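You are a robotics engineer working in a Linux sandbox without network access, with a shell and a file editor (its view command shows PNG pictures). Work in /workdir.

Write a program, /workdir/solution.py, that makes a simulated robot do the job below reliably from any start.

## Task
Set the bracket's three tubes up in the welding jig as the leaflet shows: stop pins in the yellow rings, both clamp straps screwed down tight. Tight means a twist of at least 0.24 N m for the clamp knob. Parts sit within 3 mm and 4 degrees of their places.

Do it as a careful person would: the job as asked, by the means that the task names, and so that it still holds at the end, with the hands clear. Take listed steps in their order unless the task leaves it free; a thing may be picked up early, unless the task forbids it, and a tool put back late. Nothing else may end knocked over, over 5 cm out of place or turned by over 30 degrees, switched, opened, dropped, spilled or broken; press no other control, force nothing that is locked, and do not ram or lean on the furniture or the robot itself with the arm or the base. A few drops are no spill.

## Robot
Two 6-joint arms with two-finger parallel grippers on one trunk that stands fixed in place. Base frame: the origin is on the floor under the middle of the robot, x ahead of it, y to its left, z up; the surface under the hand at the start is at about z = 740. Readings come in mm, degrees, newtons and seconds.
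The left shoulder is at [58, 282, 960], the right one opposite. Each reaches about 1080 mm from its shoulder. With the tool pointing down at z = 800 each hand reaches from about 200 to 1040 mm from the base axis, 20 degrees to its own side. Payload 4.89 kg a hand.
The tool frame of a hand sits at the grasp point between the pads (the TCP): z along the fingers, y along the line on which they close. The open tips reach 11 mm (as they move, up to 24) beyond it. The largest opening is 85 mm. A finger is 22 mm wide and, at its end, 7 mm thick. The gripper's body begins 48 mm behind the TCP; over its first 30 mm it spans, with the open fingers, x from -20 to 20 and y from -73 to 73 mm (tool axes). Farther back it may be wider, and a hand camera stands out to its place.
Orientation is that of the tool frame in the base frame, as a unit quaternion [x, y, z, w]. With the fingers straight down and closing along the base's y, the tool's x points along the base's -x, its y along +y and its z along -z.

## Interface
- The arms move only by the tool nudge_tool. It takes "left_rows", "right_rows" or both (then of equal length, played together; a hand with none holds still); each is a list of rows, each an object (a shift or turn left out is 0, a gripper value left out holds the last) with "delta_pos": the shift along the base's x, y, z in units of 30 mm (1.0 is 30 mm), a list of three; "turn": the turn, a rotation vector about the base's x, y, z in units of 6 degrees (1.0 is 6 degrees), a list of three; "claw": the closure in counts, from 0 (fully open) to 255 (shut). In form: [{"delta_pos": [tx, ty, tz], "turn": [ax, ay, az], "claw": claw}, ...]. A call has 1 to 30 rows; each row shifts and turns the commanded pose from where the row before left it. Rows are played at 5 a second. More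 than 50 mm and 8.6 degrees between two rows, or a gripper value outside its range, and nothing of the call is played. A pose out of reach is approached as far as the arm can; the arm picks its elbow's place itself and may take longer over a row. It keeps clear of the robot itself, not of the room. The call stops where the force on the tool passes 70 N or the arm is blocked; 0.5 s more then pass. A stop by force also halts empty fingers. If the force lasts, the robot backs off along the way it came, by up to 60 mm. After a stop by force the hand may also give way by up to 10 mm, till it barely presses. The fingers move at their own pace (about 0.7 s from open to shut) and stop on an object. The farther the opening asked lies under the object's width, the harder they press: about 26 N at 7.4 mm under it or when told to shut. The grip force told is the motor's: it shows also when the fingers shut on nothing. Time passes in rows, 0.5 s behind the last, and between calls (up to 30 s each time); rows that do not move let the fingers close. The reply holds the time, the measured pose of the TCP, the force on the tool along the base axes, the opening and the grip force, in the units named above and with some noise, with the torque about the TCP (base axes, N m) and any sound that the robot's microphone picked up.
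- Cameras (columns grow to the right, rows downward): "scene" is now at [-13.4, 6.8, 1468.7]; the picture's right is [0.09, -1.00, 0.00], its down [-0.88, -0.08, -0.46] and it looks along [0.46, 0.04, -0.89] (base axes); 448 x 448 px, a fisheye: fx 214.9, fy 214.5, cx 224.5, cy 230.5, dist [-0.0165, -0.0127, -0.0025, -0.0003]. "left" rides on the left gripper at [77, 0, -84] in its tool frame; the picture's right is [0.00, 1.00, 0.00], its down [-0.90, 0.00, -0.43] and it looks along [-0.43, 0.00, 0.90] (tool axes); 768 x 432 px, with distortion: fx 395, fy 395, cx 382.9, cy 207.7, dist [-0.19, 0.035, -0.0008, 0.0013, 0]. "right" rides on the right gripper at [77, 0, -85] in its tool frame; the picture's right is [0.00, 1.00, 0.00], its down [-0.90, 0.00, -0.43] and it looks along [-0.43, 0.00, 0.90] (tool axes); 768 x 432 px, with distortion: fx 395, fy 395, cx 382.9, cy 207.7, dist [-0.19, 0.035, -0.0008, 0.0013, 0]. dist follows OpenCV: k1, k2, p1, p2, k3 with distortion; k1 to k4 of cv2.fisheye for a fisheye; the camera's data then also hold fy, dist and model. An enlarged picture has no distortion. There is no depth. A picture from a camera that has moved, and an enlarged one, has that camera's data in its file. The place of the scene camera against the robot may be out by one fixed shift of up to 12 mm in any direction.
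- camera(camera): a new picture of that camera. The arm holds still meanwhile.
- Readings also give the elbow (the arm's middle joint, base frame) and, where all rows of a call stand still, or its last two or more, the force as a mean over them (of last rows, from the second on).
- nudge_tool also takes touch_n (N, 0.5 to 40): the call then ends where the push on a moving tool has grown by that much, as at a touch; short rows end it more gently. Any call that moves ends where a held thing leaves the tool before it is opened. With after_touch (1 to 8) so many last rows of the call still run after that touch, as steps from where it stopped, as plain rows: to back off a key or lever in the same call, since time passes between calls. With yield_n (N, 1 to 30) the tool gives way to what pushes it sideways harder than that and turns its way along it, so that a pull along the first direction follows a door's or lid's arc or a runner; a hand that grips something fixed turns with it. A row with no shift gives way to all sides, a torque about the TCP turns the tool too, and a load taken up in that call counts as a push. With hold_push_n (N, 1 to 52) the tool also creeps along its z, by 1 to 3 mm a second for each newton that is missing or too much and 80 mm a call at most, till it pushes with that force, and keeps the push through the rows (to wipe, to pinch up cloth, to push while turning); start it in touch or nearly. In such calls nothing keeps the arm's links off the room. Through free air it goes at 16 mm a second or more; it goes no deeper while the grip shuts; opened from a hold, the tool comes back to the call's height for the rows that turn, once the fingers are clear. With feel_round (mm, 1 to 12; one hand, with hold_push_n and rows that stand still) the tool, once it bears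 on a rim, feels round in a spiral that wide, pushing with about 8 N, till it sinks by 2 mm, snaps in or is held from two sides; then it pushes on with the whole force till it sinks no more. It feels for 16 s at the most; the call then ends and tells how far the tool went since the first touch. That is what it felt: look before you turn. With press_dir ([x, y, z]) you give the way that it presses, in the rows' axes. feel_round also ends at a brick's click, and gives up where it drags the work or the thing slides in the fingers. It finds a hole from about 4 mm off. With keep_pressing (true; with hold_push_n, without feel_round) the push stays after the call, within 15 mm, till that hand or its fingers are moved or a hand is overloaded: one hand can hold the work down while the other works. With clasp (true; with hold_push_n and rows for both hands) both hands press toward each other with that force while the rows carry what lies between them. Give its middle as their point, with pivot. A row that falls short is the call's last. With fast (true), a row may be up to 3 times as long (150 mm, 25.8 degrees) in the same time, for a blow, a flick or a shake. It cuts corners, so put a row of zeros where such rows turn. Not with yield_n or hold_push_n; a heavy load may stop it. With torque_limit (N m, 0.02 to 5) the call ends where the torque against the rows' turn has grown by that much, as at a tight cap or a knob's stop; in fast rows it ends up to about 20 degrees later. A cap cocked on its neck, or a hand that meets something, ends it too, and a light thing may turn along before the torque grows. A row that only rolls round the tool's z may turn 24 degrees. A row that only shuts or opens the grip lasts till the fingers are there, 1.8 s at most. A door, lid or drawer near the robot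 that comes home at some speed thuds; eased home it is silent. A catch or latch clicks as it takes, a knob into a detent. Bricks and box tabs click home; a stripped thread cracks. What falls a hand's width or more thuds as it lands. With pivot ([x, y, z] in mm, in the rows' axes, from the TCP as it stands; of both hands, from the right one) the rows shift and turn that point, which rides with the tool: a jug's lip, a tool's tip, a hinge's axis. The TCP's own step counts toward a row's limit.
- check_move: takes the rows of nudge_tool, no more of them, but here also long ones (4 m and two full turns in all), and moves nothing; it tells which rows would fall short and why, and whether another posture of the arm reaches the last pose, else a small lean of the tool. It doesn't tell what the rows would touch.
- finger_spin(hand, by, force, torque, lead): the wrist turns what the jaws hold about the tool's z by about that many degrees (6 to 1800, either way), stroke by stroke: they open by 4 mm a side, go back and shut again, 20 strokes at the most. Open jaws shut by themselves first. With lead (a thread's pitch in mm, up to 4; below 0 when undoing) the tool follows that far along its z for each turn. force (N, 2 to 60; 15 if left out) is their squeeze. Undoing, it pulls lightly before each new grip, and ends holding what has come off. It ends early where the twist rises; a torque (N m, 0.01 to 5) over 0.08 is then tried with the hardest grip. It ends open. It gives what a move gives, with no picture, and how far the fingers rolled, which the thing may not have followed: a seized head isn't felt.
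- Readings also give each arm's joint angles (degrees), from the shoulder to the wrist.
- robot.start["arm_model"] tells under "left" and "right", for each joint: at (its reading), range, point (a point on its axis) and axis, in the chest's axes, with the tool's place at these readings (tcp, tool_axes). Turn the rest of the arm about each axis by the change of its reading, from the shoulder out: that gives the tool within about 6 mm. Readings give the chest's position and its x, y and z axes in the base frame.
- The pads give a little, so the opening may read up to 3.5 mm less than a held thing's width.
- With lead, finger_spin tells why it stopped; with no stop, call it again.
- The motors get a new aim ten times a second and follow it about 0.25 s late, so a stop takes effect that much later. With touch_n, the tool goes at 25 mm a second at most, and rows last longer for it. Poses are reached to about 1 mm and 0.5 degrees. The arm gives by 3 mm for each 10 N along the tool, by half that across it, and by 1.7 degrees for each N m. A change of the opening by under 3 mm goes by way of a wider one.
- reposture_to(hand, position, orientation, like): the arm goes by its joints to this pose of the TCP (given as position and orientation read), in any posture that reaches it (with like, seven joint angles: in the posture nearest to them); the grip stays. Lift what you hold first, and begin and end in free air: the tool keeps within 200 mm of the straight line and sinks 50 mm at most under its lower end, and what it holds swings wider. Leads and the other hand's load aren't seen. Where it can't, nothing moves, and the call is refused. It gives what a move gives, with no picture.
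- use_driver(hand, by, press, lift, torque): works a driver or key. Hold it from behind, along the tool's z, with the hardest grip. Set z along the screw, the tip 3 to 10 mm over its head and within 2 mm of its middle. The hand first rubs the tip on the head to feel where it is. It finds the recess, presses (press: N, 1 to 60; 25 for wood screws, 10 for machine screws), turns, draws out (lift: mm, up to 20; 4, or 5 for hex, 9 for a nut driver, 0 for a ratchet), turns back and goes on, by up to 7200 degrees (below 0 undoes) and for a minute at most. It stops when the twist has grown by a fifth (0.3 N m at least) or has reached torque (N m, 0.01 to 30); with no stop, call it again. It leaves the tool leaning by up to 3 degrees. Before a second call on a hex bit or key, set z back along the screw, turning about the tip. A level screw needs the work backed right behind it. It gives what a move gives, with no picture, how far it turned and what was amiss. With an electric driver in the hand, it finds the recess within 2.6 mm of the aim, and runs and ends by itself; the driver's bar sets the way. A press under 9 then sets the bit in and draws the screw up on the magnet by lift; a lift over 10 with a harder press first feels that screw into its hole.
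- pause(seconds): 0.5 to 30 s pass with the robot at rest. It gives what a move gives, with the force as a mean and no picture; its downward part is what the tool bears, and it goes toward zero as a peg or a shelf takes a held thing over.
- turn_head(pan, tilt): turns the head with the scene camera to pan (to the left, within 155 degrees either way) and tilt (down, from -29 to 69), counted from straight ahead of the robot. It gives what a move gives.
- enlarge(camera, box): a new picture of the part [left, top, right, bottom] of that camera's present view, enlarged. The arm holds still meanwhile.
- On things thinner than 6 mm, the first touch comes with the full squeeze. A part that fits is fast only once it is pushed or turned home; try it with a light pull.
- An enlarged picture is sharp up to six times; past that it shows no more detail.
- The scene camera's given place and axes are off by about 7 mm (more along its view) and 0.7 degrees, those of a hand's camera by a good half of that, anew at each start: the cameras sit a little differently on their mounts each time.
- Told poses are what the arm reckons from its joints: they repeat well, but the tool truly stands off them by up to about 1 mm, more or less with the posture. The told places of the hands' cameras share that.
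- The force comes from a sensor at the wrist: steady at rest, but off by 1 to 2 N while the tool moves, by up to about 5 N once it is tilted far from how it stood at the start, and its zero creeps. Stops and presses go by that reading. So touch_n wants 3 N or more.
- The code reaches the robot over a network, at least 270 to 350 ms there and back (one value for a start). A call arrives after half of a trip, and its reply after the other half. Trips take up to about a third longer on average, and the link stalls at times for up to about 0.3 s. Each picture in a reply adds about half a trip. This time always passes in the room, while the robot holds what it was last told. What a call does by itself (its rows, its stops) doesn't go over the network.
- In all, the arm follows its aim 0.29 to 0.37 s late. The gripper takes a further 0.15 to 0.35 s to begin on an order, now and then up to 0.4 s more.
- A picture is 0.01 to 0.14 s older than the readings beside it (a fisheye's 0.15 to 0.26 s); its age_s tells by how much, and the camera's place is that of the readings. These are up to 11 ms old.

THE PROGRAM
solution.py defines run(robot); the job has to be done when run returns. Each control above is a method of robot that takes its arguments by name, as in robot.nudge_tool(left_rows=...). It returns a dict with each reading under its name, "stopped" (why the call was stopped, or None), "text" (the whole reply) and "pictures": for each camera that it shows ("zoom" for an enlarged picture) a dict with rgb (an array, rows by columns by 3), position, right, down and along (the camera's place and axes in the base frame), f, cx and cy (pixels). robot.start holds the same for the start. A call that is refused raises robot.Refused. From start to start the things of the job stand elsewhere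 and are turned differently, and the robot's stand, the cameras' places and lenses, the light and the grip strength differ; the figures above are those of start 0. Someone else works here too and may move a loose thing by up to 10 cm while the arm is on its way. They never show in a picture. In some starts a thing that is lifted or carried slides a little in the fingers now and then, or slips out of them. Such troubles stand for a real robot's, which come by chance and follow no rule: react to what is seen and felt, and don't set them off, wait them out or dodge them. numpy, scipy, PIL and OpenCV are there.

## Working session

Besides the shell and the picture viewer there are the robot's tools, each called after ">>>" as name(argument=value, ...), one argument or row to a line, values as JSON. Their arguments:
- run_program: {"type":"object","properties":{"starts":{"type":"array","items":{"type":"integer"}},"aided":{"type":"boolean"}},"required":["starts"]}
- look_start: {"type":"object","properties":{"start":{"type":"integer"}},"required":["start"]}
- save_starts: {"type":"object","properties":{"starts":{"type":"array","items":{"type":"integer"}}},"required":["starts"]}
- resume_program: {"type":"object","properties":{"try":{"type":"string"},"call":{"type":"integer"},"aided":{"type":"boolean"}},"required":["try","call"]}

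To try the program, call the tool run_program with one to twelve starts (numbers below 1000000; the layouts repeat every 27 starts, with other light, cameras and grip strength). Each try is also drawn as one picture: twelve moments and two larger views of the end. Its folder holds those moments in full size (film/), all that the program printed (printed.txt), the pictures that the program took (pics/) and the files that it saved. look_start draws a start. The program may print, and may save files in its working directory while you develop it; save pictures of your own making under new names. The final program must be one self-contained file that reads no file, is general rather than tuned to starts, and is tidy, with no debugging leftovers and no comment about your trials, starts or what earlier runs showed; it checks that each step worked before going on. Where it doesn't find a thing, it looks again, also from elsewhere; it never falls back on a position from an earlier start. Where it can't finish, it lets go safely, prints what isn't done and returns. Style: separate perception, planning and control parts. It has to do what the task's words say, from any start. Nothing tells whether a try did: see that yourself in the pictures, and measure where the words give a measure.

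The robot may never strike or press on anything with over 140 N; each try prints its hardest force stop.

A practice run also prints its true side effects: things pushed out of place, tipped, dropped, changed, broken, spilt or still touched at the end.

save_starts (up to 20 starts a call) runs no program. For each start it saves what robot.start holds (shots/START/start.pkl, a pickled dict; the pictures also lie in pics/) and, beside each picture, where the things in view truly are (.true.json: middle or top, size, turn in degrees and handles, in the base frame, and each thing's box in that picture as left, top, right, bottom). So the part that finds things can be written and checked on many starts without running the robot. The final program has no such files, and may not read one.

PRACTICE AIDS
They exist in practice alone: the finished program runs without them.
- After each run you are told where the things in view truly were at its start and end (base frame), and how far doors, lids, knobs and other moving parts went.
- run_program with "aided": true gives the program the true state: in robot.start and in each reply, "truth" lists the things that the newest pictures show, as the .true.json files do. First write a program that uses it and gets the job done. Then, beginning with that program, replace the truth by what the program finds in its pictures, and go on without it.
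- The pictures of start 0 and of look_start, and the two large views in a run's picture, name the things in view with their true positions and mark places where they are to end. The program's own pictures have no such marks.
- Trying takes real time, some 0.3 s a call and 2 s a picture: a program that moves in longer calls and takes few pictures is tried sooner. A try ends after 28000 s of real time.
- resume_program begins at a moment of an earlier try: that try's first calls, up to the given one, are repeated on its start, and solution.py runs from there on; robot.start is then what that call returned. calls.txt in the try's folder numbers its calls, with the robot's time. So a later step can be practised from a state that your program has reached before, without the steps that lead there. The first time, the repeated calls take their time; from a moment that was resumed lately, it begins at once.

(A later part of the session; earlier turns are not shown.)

View /workdir/dev/t1.png

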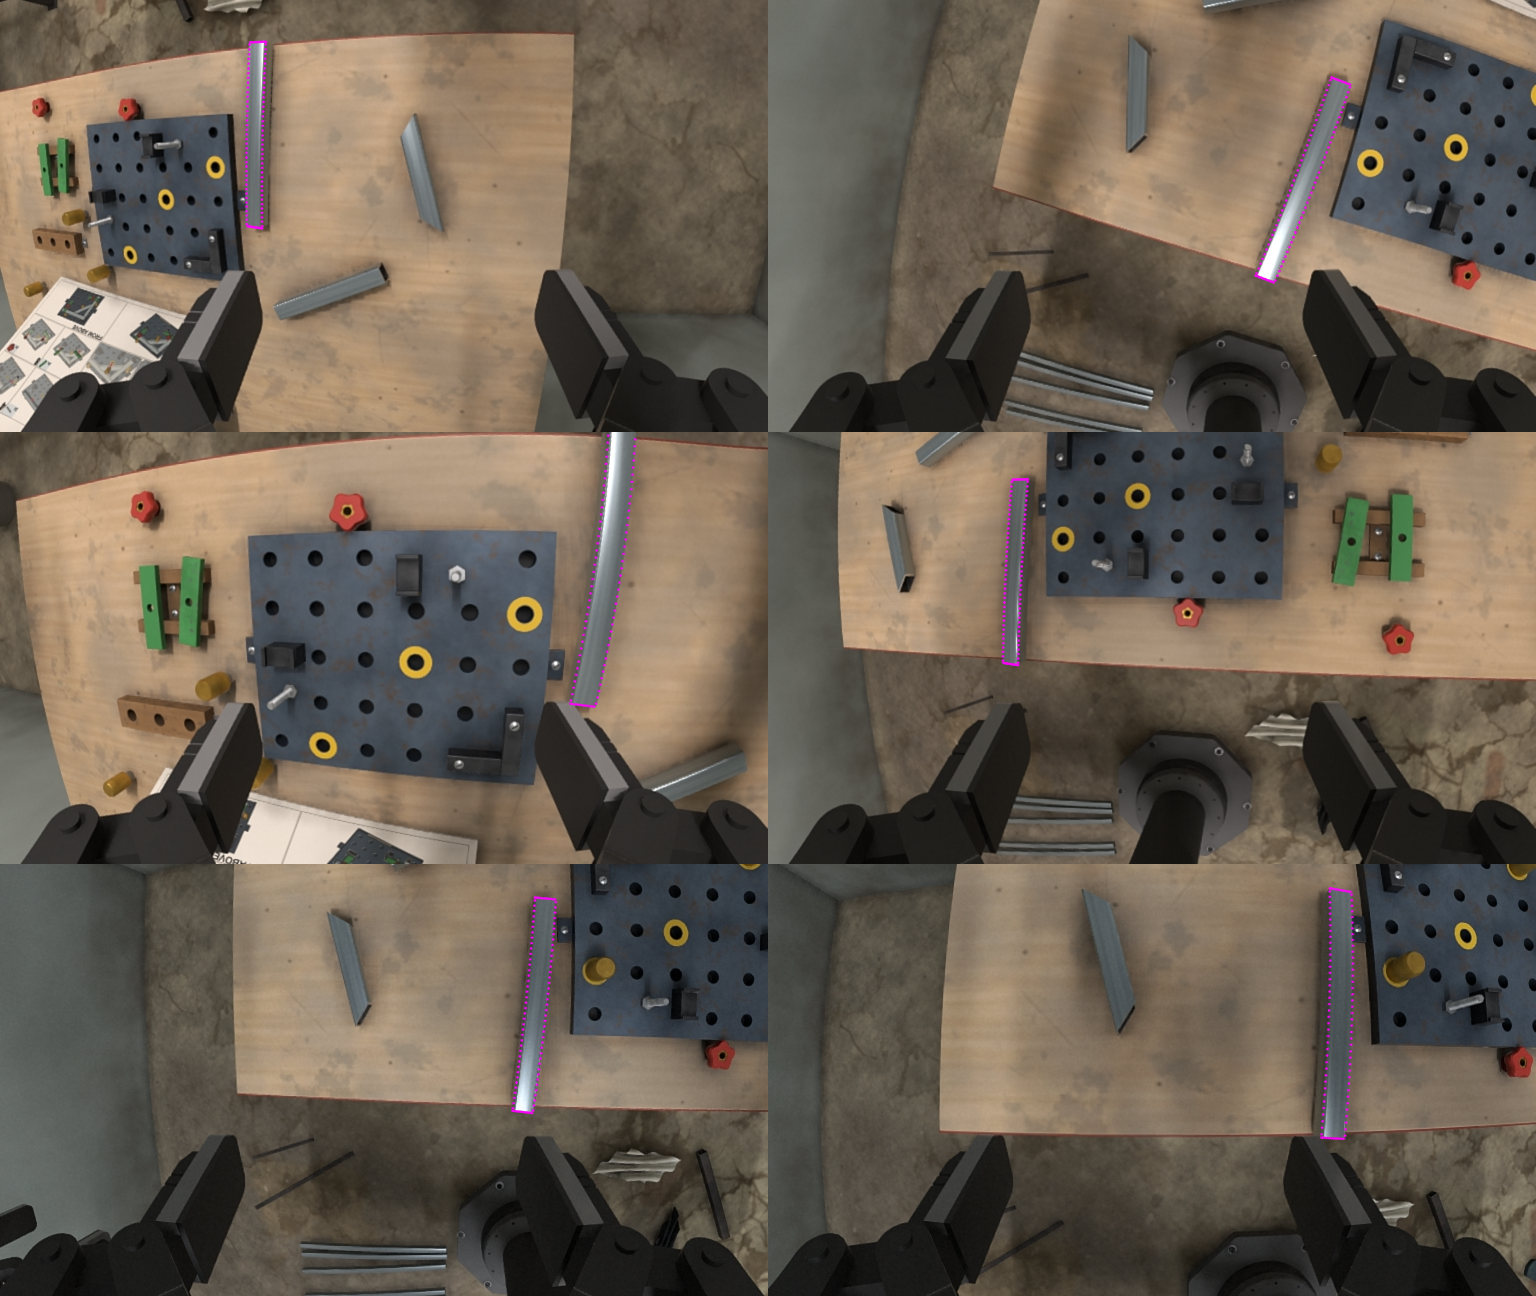

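```bash
cd /workdir && ls && wc -l src/* && cat src/a_geometry.py src/b_models.py
```

```text
bak
dev
pics
runs
shots
solution.py
src
start0
  158 src/a_geometry.py
  208 src/b_models.py
  198 src/c_view.py
  387 src/d_parts.py
  364 src/e_plan.py
  286 src/f_control.py
  377 src/g_job.py
 1978 total
"""Sets a bracket's three tubes up in the welding jig, in the order of the jig's leaflet.

Parts of this file: geometry and models, perception, planning, control, and the job itself.
Lengths are in mm and angles in degrees; a pose is a 4 x 4 matrix in the robot's base frame.
"""
from dataclasses import dataclass, field
from functools import cached_property, lru_cache, partial
from itertools import islice, product

import cv2
import numpy as np
from scipy.ndimage import map_coordinates
from scipy.optimize import least_squares
from scipy.spatial import ConvexHull
from scipy.spatial.transform import Rotation

# ======================================================================================
# Geometry
# ======================================================================================

UP = np.array([0.0, 0.0, 1.0])


def frame(position=(0, 0, 0), axes=None):
    pose = np.eye(4)
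    pose[:3, 3] = position
    if axes is not None:
        pose[:3, :3] = axes
    return pose


def shift(x, y, z):
    return frame((x, y, z))


def turn(axis, degrees):
    """A turn about the "x", "y" or "z" axis."""
    i, j = {"x": (1, 2), "y": (2, 0), "z": (0, 1)}[axis]
    cos, sin = np.cos(np.radians(degrees)), np.sin(np.radians(degrees))
    pose = np.eye(4)
    pose[i, i], pose[i, j], pose[j, i], pose[j, j] = cos, -sin, sin, cos
    return pose


def twist(six):
    """The pose given by a shift and a rotation vector."""
    return frame(six[:3], cv2.Rodrigues(np.radians(np.asarray(six[3:6], float)))[0])


def inverse(pose):
    return frame(-pose[:3, :3].T @ pose[:3, 3], pose[:3, :3].T)


def apply(pose, points):
    return np.asarray(points, float) @ pose[:3, :3].T + pose[:3, 3]


def moved(pose, by):
    return frame(by) @ pose


def difference(start, end):
    """The shift and the rotation vector, in base axes, that lead from one pose to another."""
    rotation = Rotation.from_matrix(end[:3, :3] @ start[:3, :3].T)
    return end[:3, 3] - start[:3, 3], rotation.as_rotvec(degrees=True)


def between(start, end, share):
    offset, rotation = difference(start, end)
    return frame(start[:3, 3] + share * offset, twist([0, 0, 0, *(share * rotation)])[:3, :3] @ start[:3, :3])


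def norm(vector):
    return float(np.linalg.norm(vector))


def wrapped(degrees, period=360.0):
    return (degrees + period / 2) % period - period / 2


def heading(vector):
    return float(np.degrees(np.arctan2(vector[1], vector[0])))


def angle_between(a, b):
    return float(np.degrees(np.arccos(np.clip(np.dot(a, b) / (norm(a) * norm(b)), -1, 1))))


def circle(radius, z, count=24):
    angles = np.linspace(0, 2 * np.pi, count, endpoint=False)
    return np.column_stack([radius * np.cos(angles), radius * np.sin(angles), np.full(count, float(z))])


def corners(xs, ys, zs):
    return np.array(list(product(xs, ys, zs)), float)


FINGERS_DOWN = turn("y", 180)


class Kinematics:
    """A six-joint arm with an offset wrist, measured from the robot's own arm model.

    A posture is (azimuth of the arm's plane, the tool's distance along that plane, its height,
    the wrist's pitch, side tilt and roll).
    """

    def __init__(self, model, chest):
        points, axes = np.array(model["point"]), np.array(model["axis"])
        normal = axes[1]

        def in_plane(vector):
            return norm(vector - normal * (vector @ normal))

        self.shoulder = points[0] + chest
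        self.span = in_plane(points[3] - points[1]) + in_plane(points[4] - points[3])
        self.side_offset = (points[5] - points[0]) @ normal
        self.wrist_link = abs((points[6] - points[5]) @ axes[5])
        self.hand_length = abs((points[5] - np.array(model["tcp"])) @ axes[6])
        self.roll_limit = min(np.abs(model["range"][6]))

    def postures(self, poses):
        poses = np.asarray(poses)
        tool = poses[..., :3, 3] - self.shoulder
        wrist = tool - self.hand_length * poses[..., :3, 2]
        radius = np.maximum(np.hypot(wrist[..., 0], wrist[..., 1]), abs(self.side_offset))
        azimuth = np.arctan2(wrist[..., 1], wrist[..., 0]) - np.arcsin(self.side_offset / radius)
        cos, sin = np.cos(azimuth)[..., None], np.sin(azimuth)[..., None]
        axes = poses[..., :3, :3] @ FINGERS_DOWN[:3, :3]
        along = cos * axes[..., 0, :] + sin * axes[..., 1, :]
        across = cos * axes[..., 1, :] - sin * axes[..., 0, :]
        return np.stack([np.degrees(azimuth),
                         tool[..., 0] * cos[..., 0] + tool[..., 1] * sin[..., 0],
                         poses[..., 2, 3],
                         np.degrees(np.arctan2(along[..., 2], axes[..., 2, 2])),
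                         np.degrees(np.arcsin(np.clip(-across[..., 2], -1, 1))),
                         np.degrees(np.arctan2(across[..., 0], across[..., 1]))], -1)

    def pose(self, posture):
        azimuth, distance, height, pitch, tilt, roll = posture
        wrist = turn("y", pitch) @ turn("x", tilt) @ turn("z", roll) @ FINGERS_DOWN
        place = shift(distance, self.side_offset + self.hand_length * wrist[1, 2], height - self.shoulder[2])
        return frame(self.shoulder) @ turn("z", azimuth) @ place @ wrist

    def spare_reach(self, postures):
        """How much farther out the tool could be in each posture."""
        postures = np.asarray(postures)
        pitch, tilt = np.radians(postures[..., 3]), np.radians(postures[..., 4])
        hand = self.hand_length * np.cos(tilt)
        out = postures[..., 1] + hand * np.sin(pitch) - self.wrist_link * np.cos(pitch)
        up = postures[..., 2] - self.shoulder[2] + hand * np.cos(pitch) + self.wrist_link * np.sin(pitch)
        return np.sqrt(np.maximum(self.span ** 2 - up ** 2, 0)) - out

    def reaches(self, poses, spare=4.0, spare_roll=4.0):
        postures = self.postures(poses)
        return ((self.spare_reach(postures) >= spare) & (postures[..., 1] > 380)
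                & (np.abs(postures[..., 5]) <= self.roll_limit - spare_roll) & (np.abs(postures[..., 4]) < 65))



# ======================================================================================
# Models: the parts, the jig and its bench, and the hand
# ======================================================================================


class Solid:
    """A convex body, as its corner points and the planes of its faces."""

    def __init__(self, points, planes=None):
        self.points = np.asarray(points, float)
        self.planes = np.unique(ConvexHull(self.points).equations.round(4), axis=0) if planes is None else planes
        self.low, self.high = self.points.min(0), self.points.max(0)

    def at(self, pose):
        normals = self.planes[:, :3] @ pose[:3, :3].T
        return Solid(apply(pose, self.points), np.column_stack([normals, self.planes[:, 3] - normals @ pose[:3, 3]]))

    def distance(self, points):
        return (points @ self.planes[:, :3].T + self.planes[:, 3]).max(-1)

    def hides(self, eye, points, grown=0.0):
        """Whether the body lies between the eye and each point."""
        height = self.planes[:, :3] @ eye + self.planes[:, 3] - grown
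        slope = (points - eye) @ self.planes[:, :3].T
        crossing = -height / np.where(np.abs(slope) < 1e-9, 1e-9, slope)
        enters = np.where(slope <= -1e-9, crossing, 0).max(-1)
        leaves = np.where(slope > -1e-9, crossing, 1).min(-1)
        return np.maximum(enters, 0) < np.minimum(leaves, 1)

    @cached_property
    def creases(self):
        """Points along the edges, each with the edge's direction, its share of the length, and both faces' normals."""
        hull = ConvexHull(self.points)
        normals = hull.equations[:, :3]
        rows = []
        for face, neighbours in enumerate(hull.neighbors):
            for corner, other in enumerate(neighbours):
                if other > face and normals[face] @ normals[other] < 0.9999:
                    a, b = self.points[np.delete(hull.simplices[face], corner)]
                    count = int(np.clip(norm(b - a) // 2, 1, 40))
                    rows += [(a + (b - a) * (i + 0.5) / count, (b - a) / count, normals[face], normals[other])
                             for i in range(count)]
        return np.array(rows).transpose(1, 0, 2)

    def skin(self, spacing):
        """Points spread over the body's surface."""
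        hull = ConvexHull(self.points)
        points = [self.points]
        for a, b, c in self.points[hull.simplices]:
            count = int(2 * max(norm(b - a), norm(c - a), norm(c - b)) / spacing) + 1
            u, v = (np.indices((count + 1, count + 1)) / count).reshape(2, -1, 1)
            points.append((a + u * (b - a) + v * (c - a))[(u + v)[:, 0] <= 1 + 1e-9])
        points = np.vstack(points)
        return points[np.unique(np.round(points / spacing), axis=0, return_index=True)[1]]


def box(xs, ys, zs):
    return Solid(corners(xs, ys, zs))


def turned_body(*profile, count=24):
    """A body of revolution from (radius, z) pairs."""
    return Solid(np.vstack([circle(radius, z, count) for radius, z in profile]))


def tube(length, mitre=0.0):
    """Square tube along x with rounded edges; a mitre shortens its +y face at both ends."""
    quarter = circle(2.5, 0, 12)[:4, :2] + 10.0
    section = np.vstack([quarter * signs for signs in product((1, -1), repeat=2)])
    return Solid([(end * (length / 2 - mitre * (y + 12.5)), y, z) for end in (1, -1) for y, z in section])


def tube_top(length, mitre=0.0):
    """The top face alone: a tube's sides mirror whatever it lies on."""
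    return Solid([(end * (length / 2 - mitre * (y + 12.5)), y, z) for end in (1, -1) for y in (-12, 12) for z in (11.5, 12.3)])


def brace_side(length, side):
    """The face that is uppermost when the brace lies on its side."""
    return box((-length / 2, length / 2), (11.5 * side, 12.3 * side), (-12, 12))


def knob_outline():
    def rim(angle, inset, z):
        radius = 17.0 + 1.8 * np.cos(np.radians(5 * angle)) - inset
        return radius * np.cos(np.radians(angle)), radius * np.sin(np.radians(angle)), z

    lobe = Solid([rim(angle, inset, z) for angle in range(-24, 25, 8) for inset, z in ((1.5, -2), (0, 0), (0, 10), (1.8, 12))])
    hub = turned_body((11, -12), (11, 0), count=16)
    return [lobe.at(turn("z", 72 * i)) for i in range(5)] + [turned_body((15.3, -1), (15.3, 11), count=15), hub]


@dataclass(eq=False)
class Kind:
    """A sort of part. Its frame has x along a bar, and z along the axis of a round part."""
    name: str
    count: int
    colour: str
    outline: list
    body: list
    width: float
    twins: list
    round: bool = False

    def outline_in(self, pose):
        return [BRACE_SIDES[int(pose[2, 1] > 0)]] if self is BRACE and abs(pose[2, 1]) > 0.7 else self.outline

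    @cached_property
    def points(self):
        return np.vstack([solid.points for solid in self.body])

    @cached_property
    def skin(self):
        return np.vstack([solid.skin(5.0) for solid in self.body])


PIN_BODY = turned_body((12.5, -17.5), (12.5, 15.5), (10.5, 17.5))
PIN_SHANK = turned_body((5.7, -31.5), (7.7, -29.5), (7.7, -17.5), count=12)
STRAP_BAR = box((-50, 50), (-12.5, 12.5), (-4, 4))
BRACE_SIDES = [brace_side(146, -1), brace_side(101, 1)]
FOUR_FACES = [turn("x", roll) for roll in (0, 90, 180, 270)]

PIN = Kind("stop pin", 3, "gold", [PIN_BODY], [PIN_BODY, PIN_SHANK], 25, [np.eye(4)], round=True)
KNOB = Kind("clamp knob", 2, "red", knob_outline(), [turned_body((18.0, -12), (18.0, 12))], 35, [np.eye(4)], round=True)
STRAP = Kind("clamp strap", 2, "green", [STRAP_BAR], [STRAP_BAR], 25, FOUR_FACES[::2])
LONG = Kind("long tube", 1, "steel", [tube_top(250)], [tube(250)], 25, FOUR_FACES)
SHORT = Kind("short tube", 1, "steel", [tube_top(175)], [tube(175)], 25, FOUR_FACES)
BRACE = Kind("brace", 1, "steel", [tube_top(149, 1.0)], [tube(149, 1.0)], 25, [np.eye(4), turn("y", 180)])
KINDS = [PIN, KNOB, STRAP, LONG, SHORT, BRACE]


@dataclass(eq=False)
class Part:
    kind: Kind
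    pose: np.ndarray
    placed: bool = False

    @property
    def centre(self):
        return self.pose[:3, 3]

    def solids(self):
        return [solid.at(self.pose) for solid in self.kind.body]

    def touches(self, other):
        return any(solid.distance(apply(self.pose, self.kind.skin)).min() < 3 for solid in other.solids())


# The jig's frame lies in the middle of its top face, with x away from the robot.
RINGS = np.array([[100.0, -75, 0], [-50, 125, 0], [0, 25, 0]])
COVERED = [(-100, 25), (-100, 75), (0, -125), (50, -125), (50, 125), (100, 125), (100, 75)]
HOLES = np.array([(x, y, 0.0) for x in range(-100, 101, 50) for y in range(-125, 126, 50) if (x, y) not in COVERED])
HOLE_RADIUS, RING_RADIUS = 7.9, 16.5
CLAMPS = [shift(37.5, -106.6, 0), shift(-85, 62.5, 0) @ turn("z", 90)]
STUD_TOP, BENCH_LEVEL, RAIL_LEVEL = 51.5, -16.0, -2.0

BENCH = box((-215, 485), (-600, 600), (-60, BENCH_LEVEL))
PLATE = box((-125, 125), (-150, 150), (BENCH_LEVEL, 0))
FENCE = [box((87.5, 103.5), (59, 128.5), (0, 18)), box((38, 103.5), (112.5, 128.5), (0, 18))]
STUDS = [solid.at(clamp) for clamp in CLAMPS
         for solid in (turned_body((4, 0), (4, STUD_TOP), count=8), turned_body((8, 0), (8, 6.5), count=8))]
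HEELS = [solid.at(clamp) for clamp in CLAMPS
         for solid in (box((-52, -32), (-18, 18), (0, 25)), box((-52, -32), (13.5, 18), (25, 30)),
                       box((-52, -32), (-18, -13.5), (25, 30)))]
TABS = [box((-15, 15), (-168, 168), (BENCH_LEVEL, -10))]
STRAP_REST = [box((-92, -77), (-320, -210), (BENCH_LEVEL, RAIL_LEVEL)), box((-32, -17), (-320, -210), (BENCH_LEVEL, RAIL_LEVEL)),
              box((-77, -32), (-275, -255), (BENCH_LEVEL, -9))]
PIN_RACK = [box((76, 113), (-375, -225), (BENCH_LEVEL, 6)), box((85, 105), (-388, -212), (BENCH_LEVEL, -10))]
FIXTURES = [PLATE, *FENCE, *STUDS, *HEELS, *TABS, *STRAP_REST, *PIN_RACK]
RING_MARKS = [turned_body((RING_RADIUS + 1, -0.2), (RING_RADIUS + 1, 0.2), count=12).at(frame(ring)) for ring in RINGS]

# The leaflet stands like a tent; its frame lies in the middle of its front foot.
LEAFLET = Solid([(x, y, z) for y in (-210, 210) for x, z in ((0, 0), (135, 265), (193, 0))])

CAMERA = frame((77, 0, -85), np.column_stack([(0, 1, 0), (-0.9018, 0, -0.4323), (-0.4323, 0, 0.9018)]))
WIDEST = 85.0


def finger_tip(opening):
    """How far the tips reach beyond the tool's origin."""
    return 11 + np.sqrt(57.5 ** 2 - (37 - (WIDEST - opening) / 2) ** 2) - 44


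@lru_cache(maxsize=None)
def fingers(opening):
    """The pads and links of both fingers, in the tool's frame."""
    tip, y = finger_tip(opening), opening / 2
    pad = Solid([(x, y + out, tip - back) for x in (-11, 11) for out, back in ((0, 0), (7.5, 0), (7.5, 7), (0, 38), (7.5, 38))])
    back = Solid([(x, y + out, tip - back) for x in (-8, 8) for out, back in ((7.5, 7), (13, 14), (13, 38), (7.5, 38))])
    link = Solid([(x, y + out, tip - back) for x in (-14, 14) for out, back in ((0, 38), (22, 37), (31, 44), (0, 55))]
                 + [(x, side, z) for x in (-19, 19) for side, z in ((71, -72), (71, -95), (10, -95), (10, -50))])
    return [solid.at(turn("z", yaw)) for solid in (pad, back, link) for yaw in (0, 180)]


PALM = box((-20, 20), (-40, 40), (-100, -48))
HAND_BACK = [turned_body((42, -100), (42, -190), count=12), box((-55, -30), (-18, 18), (-120, -83)),
             box((30, 98), (-25, 25), (-115, -82)), turned_body((45, -185), (70, -215), (70, -275), (45, -305), count=12)]


@lru_cache(maxsize=None)
def hand_skin(opening):
    """Points on the hand in the tool's frame, and the room that each of them needs."""
    pieces = [(solid, 3.5, 0.0) for solid in fingers(opening)[:4]] + [(solid, 8.0, 3.0) for solid in (*fingers(opening)[4:], PALM)]
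    pieces += [(solid, 18.0, 12.0) for solid in HAND_BACK]
    skins = [solid.skin(spacing) for solid, spacing, _ in pieces]
    return np.vstack(skins), np.concatenate([np.full(len(skin), piece[2]) for skin, piece in zip(skins, pieces)])
```

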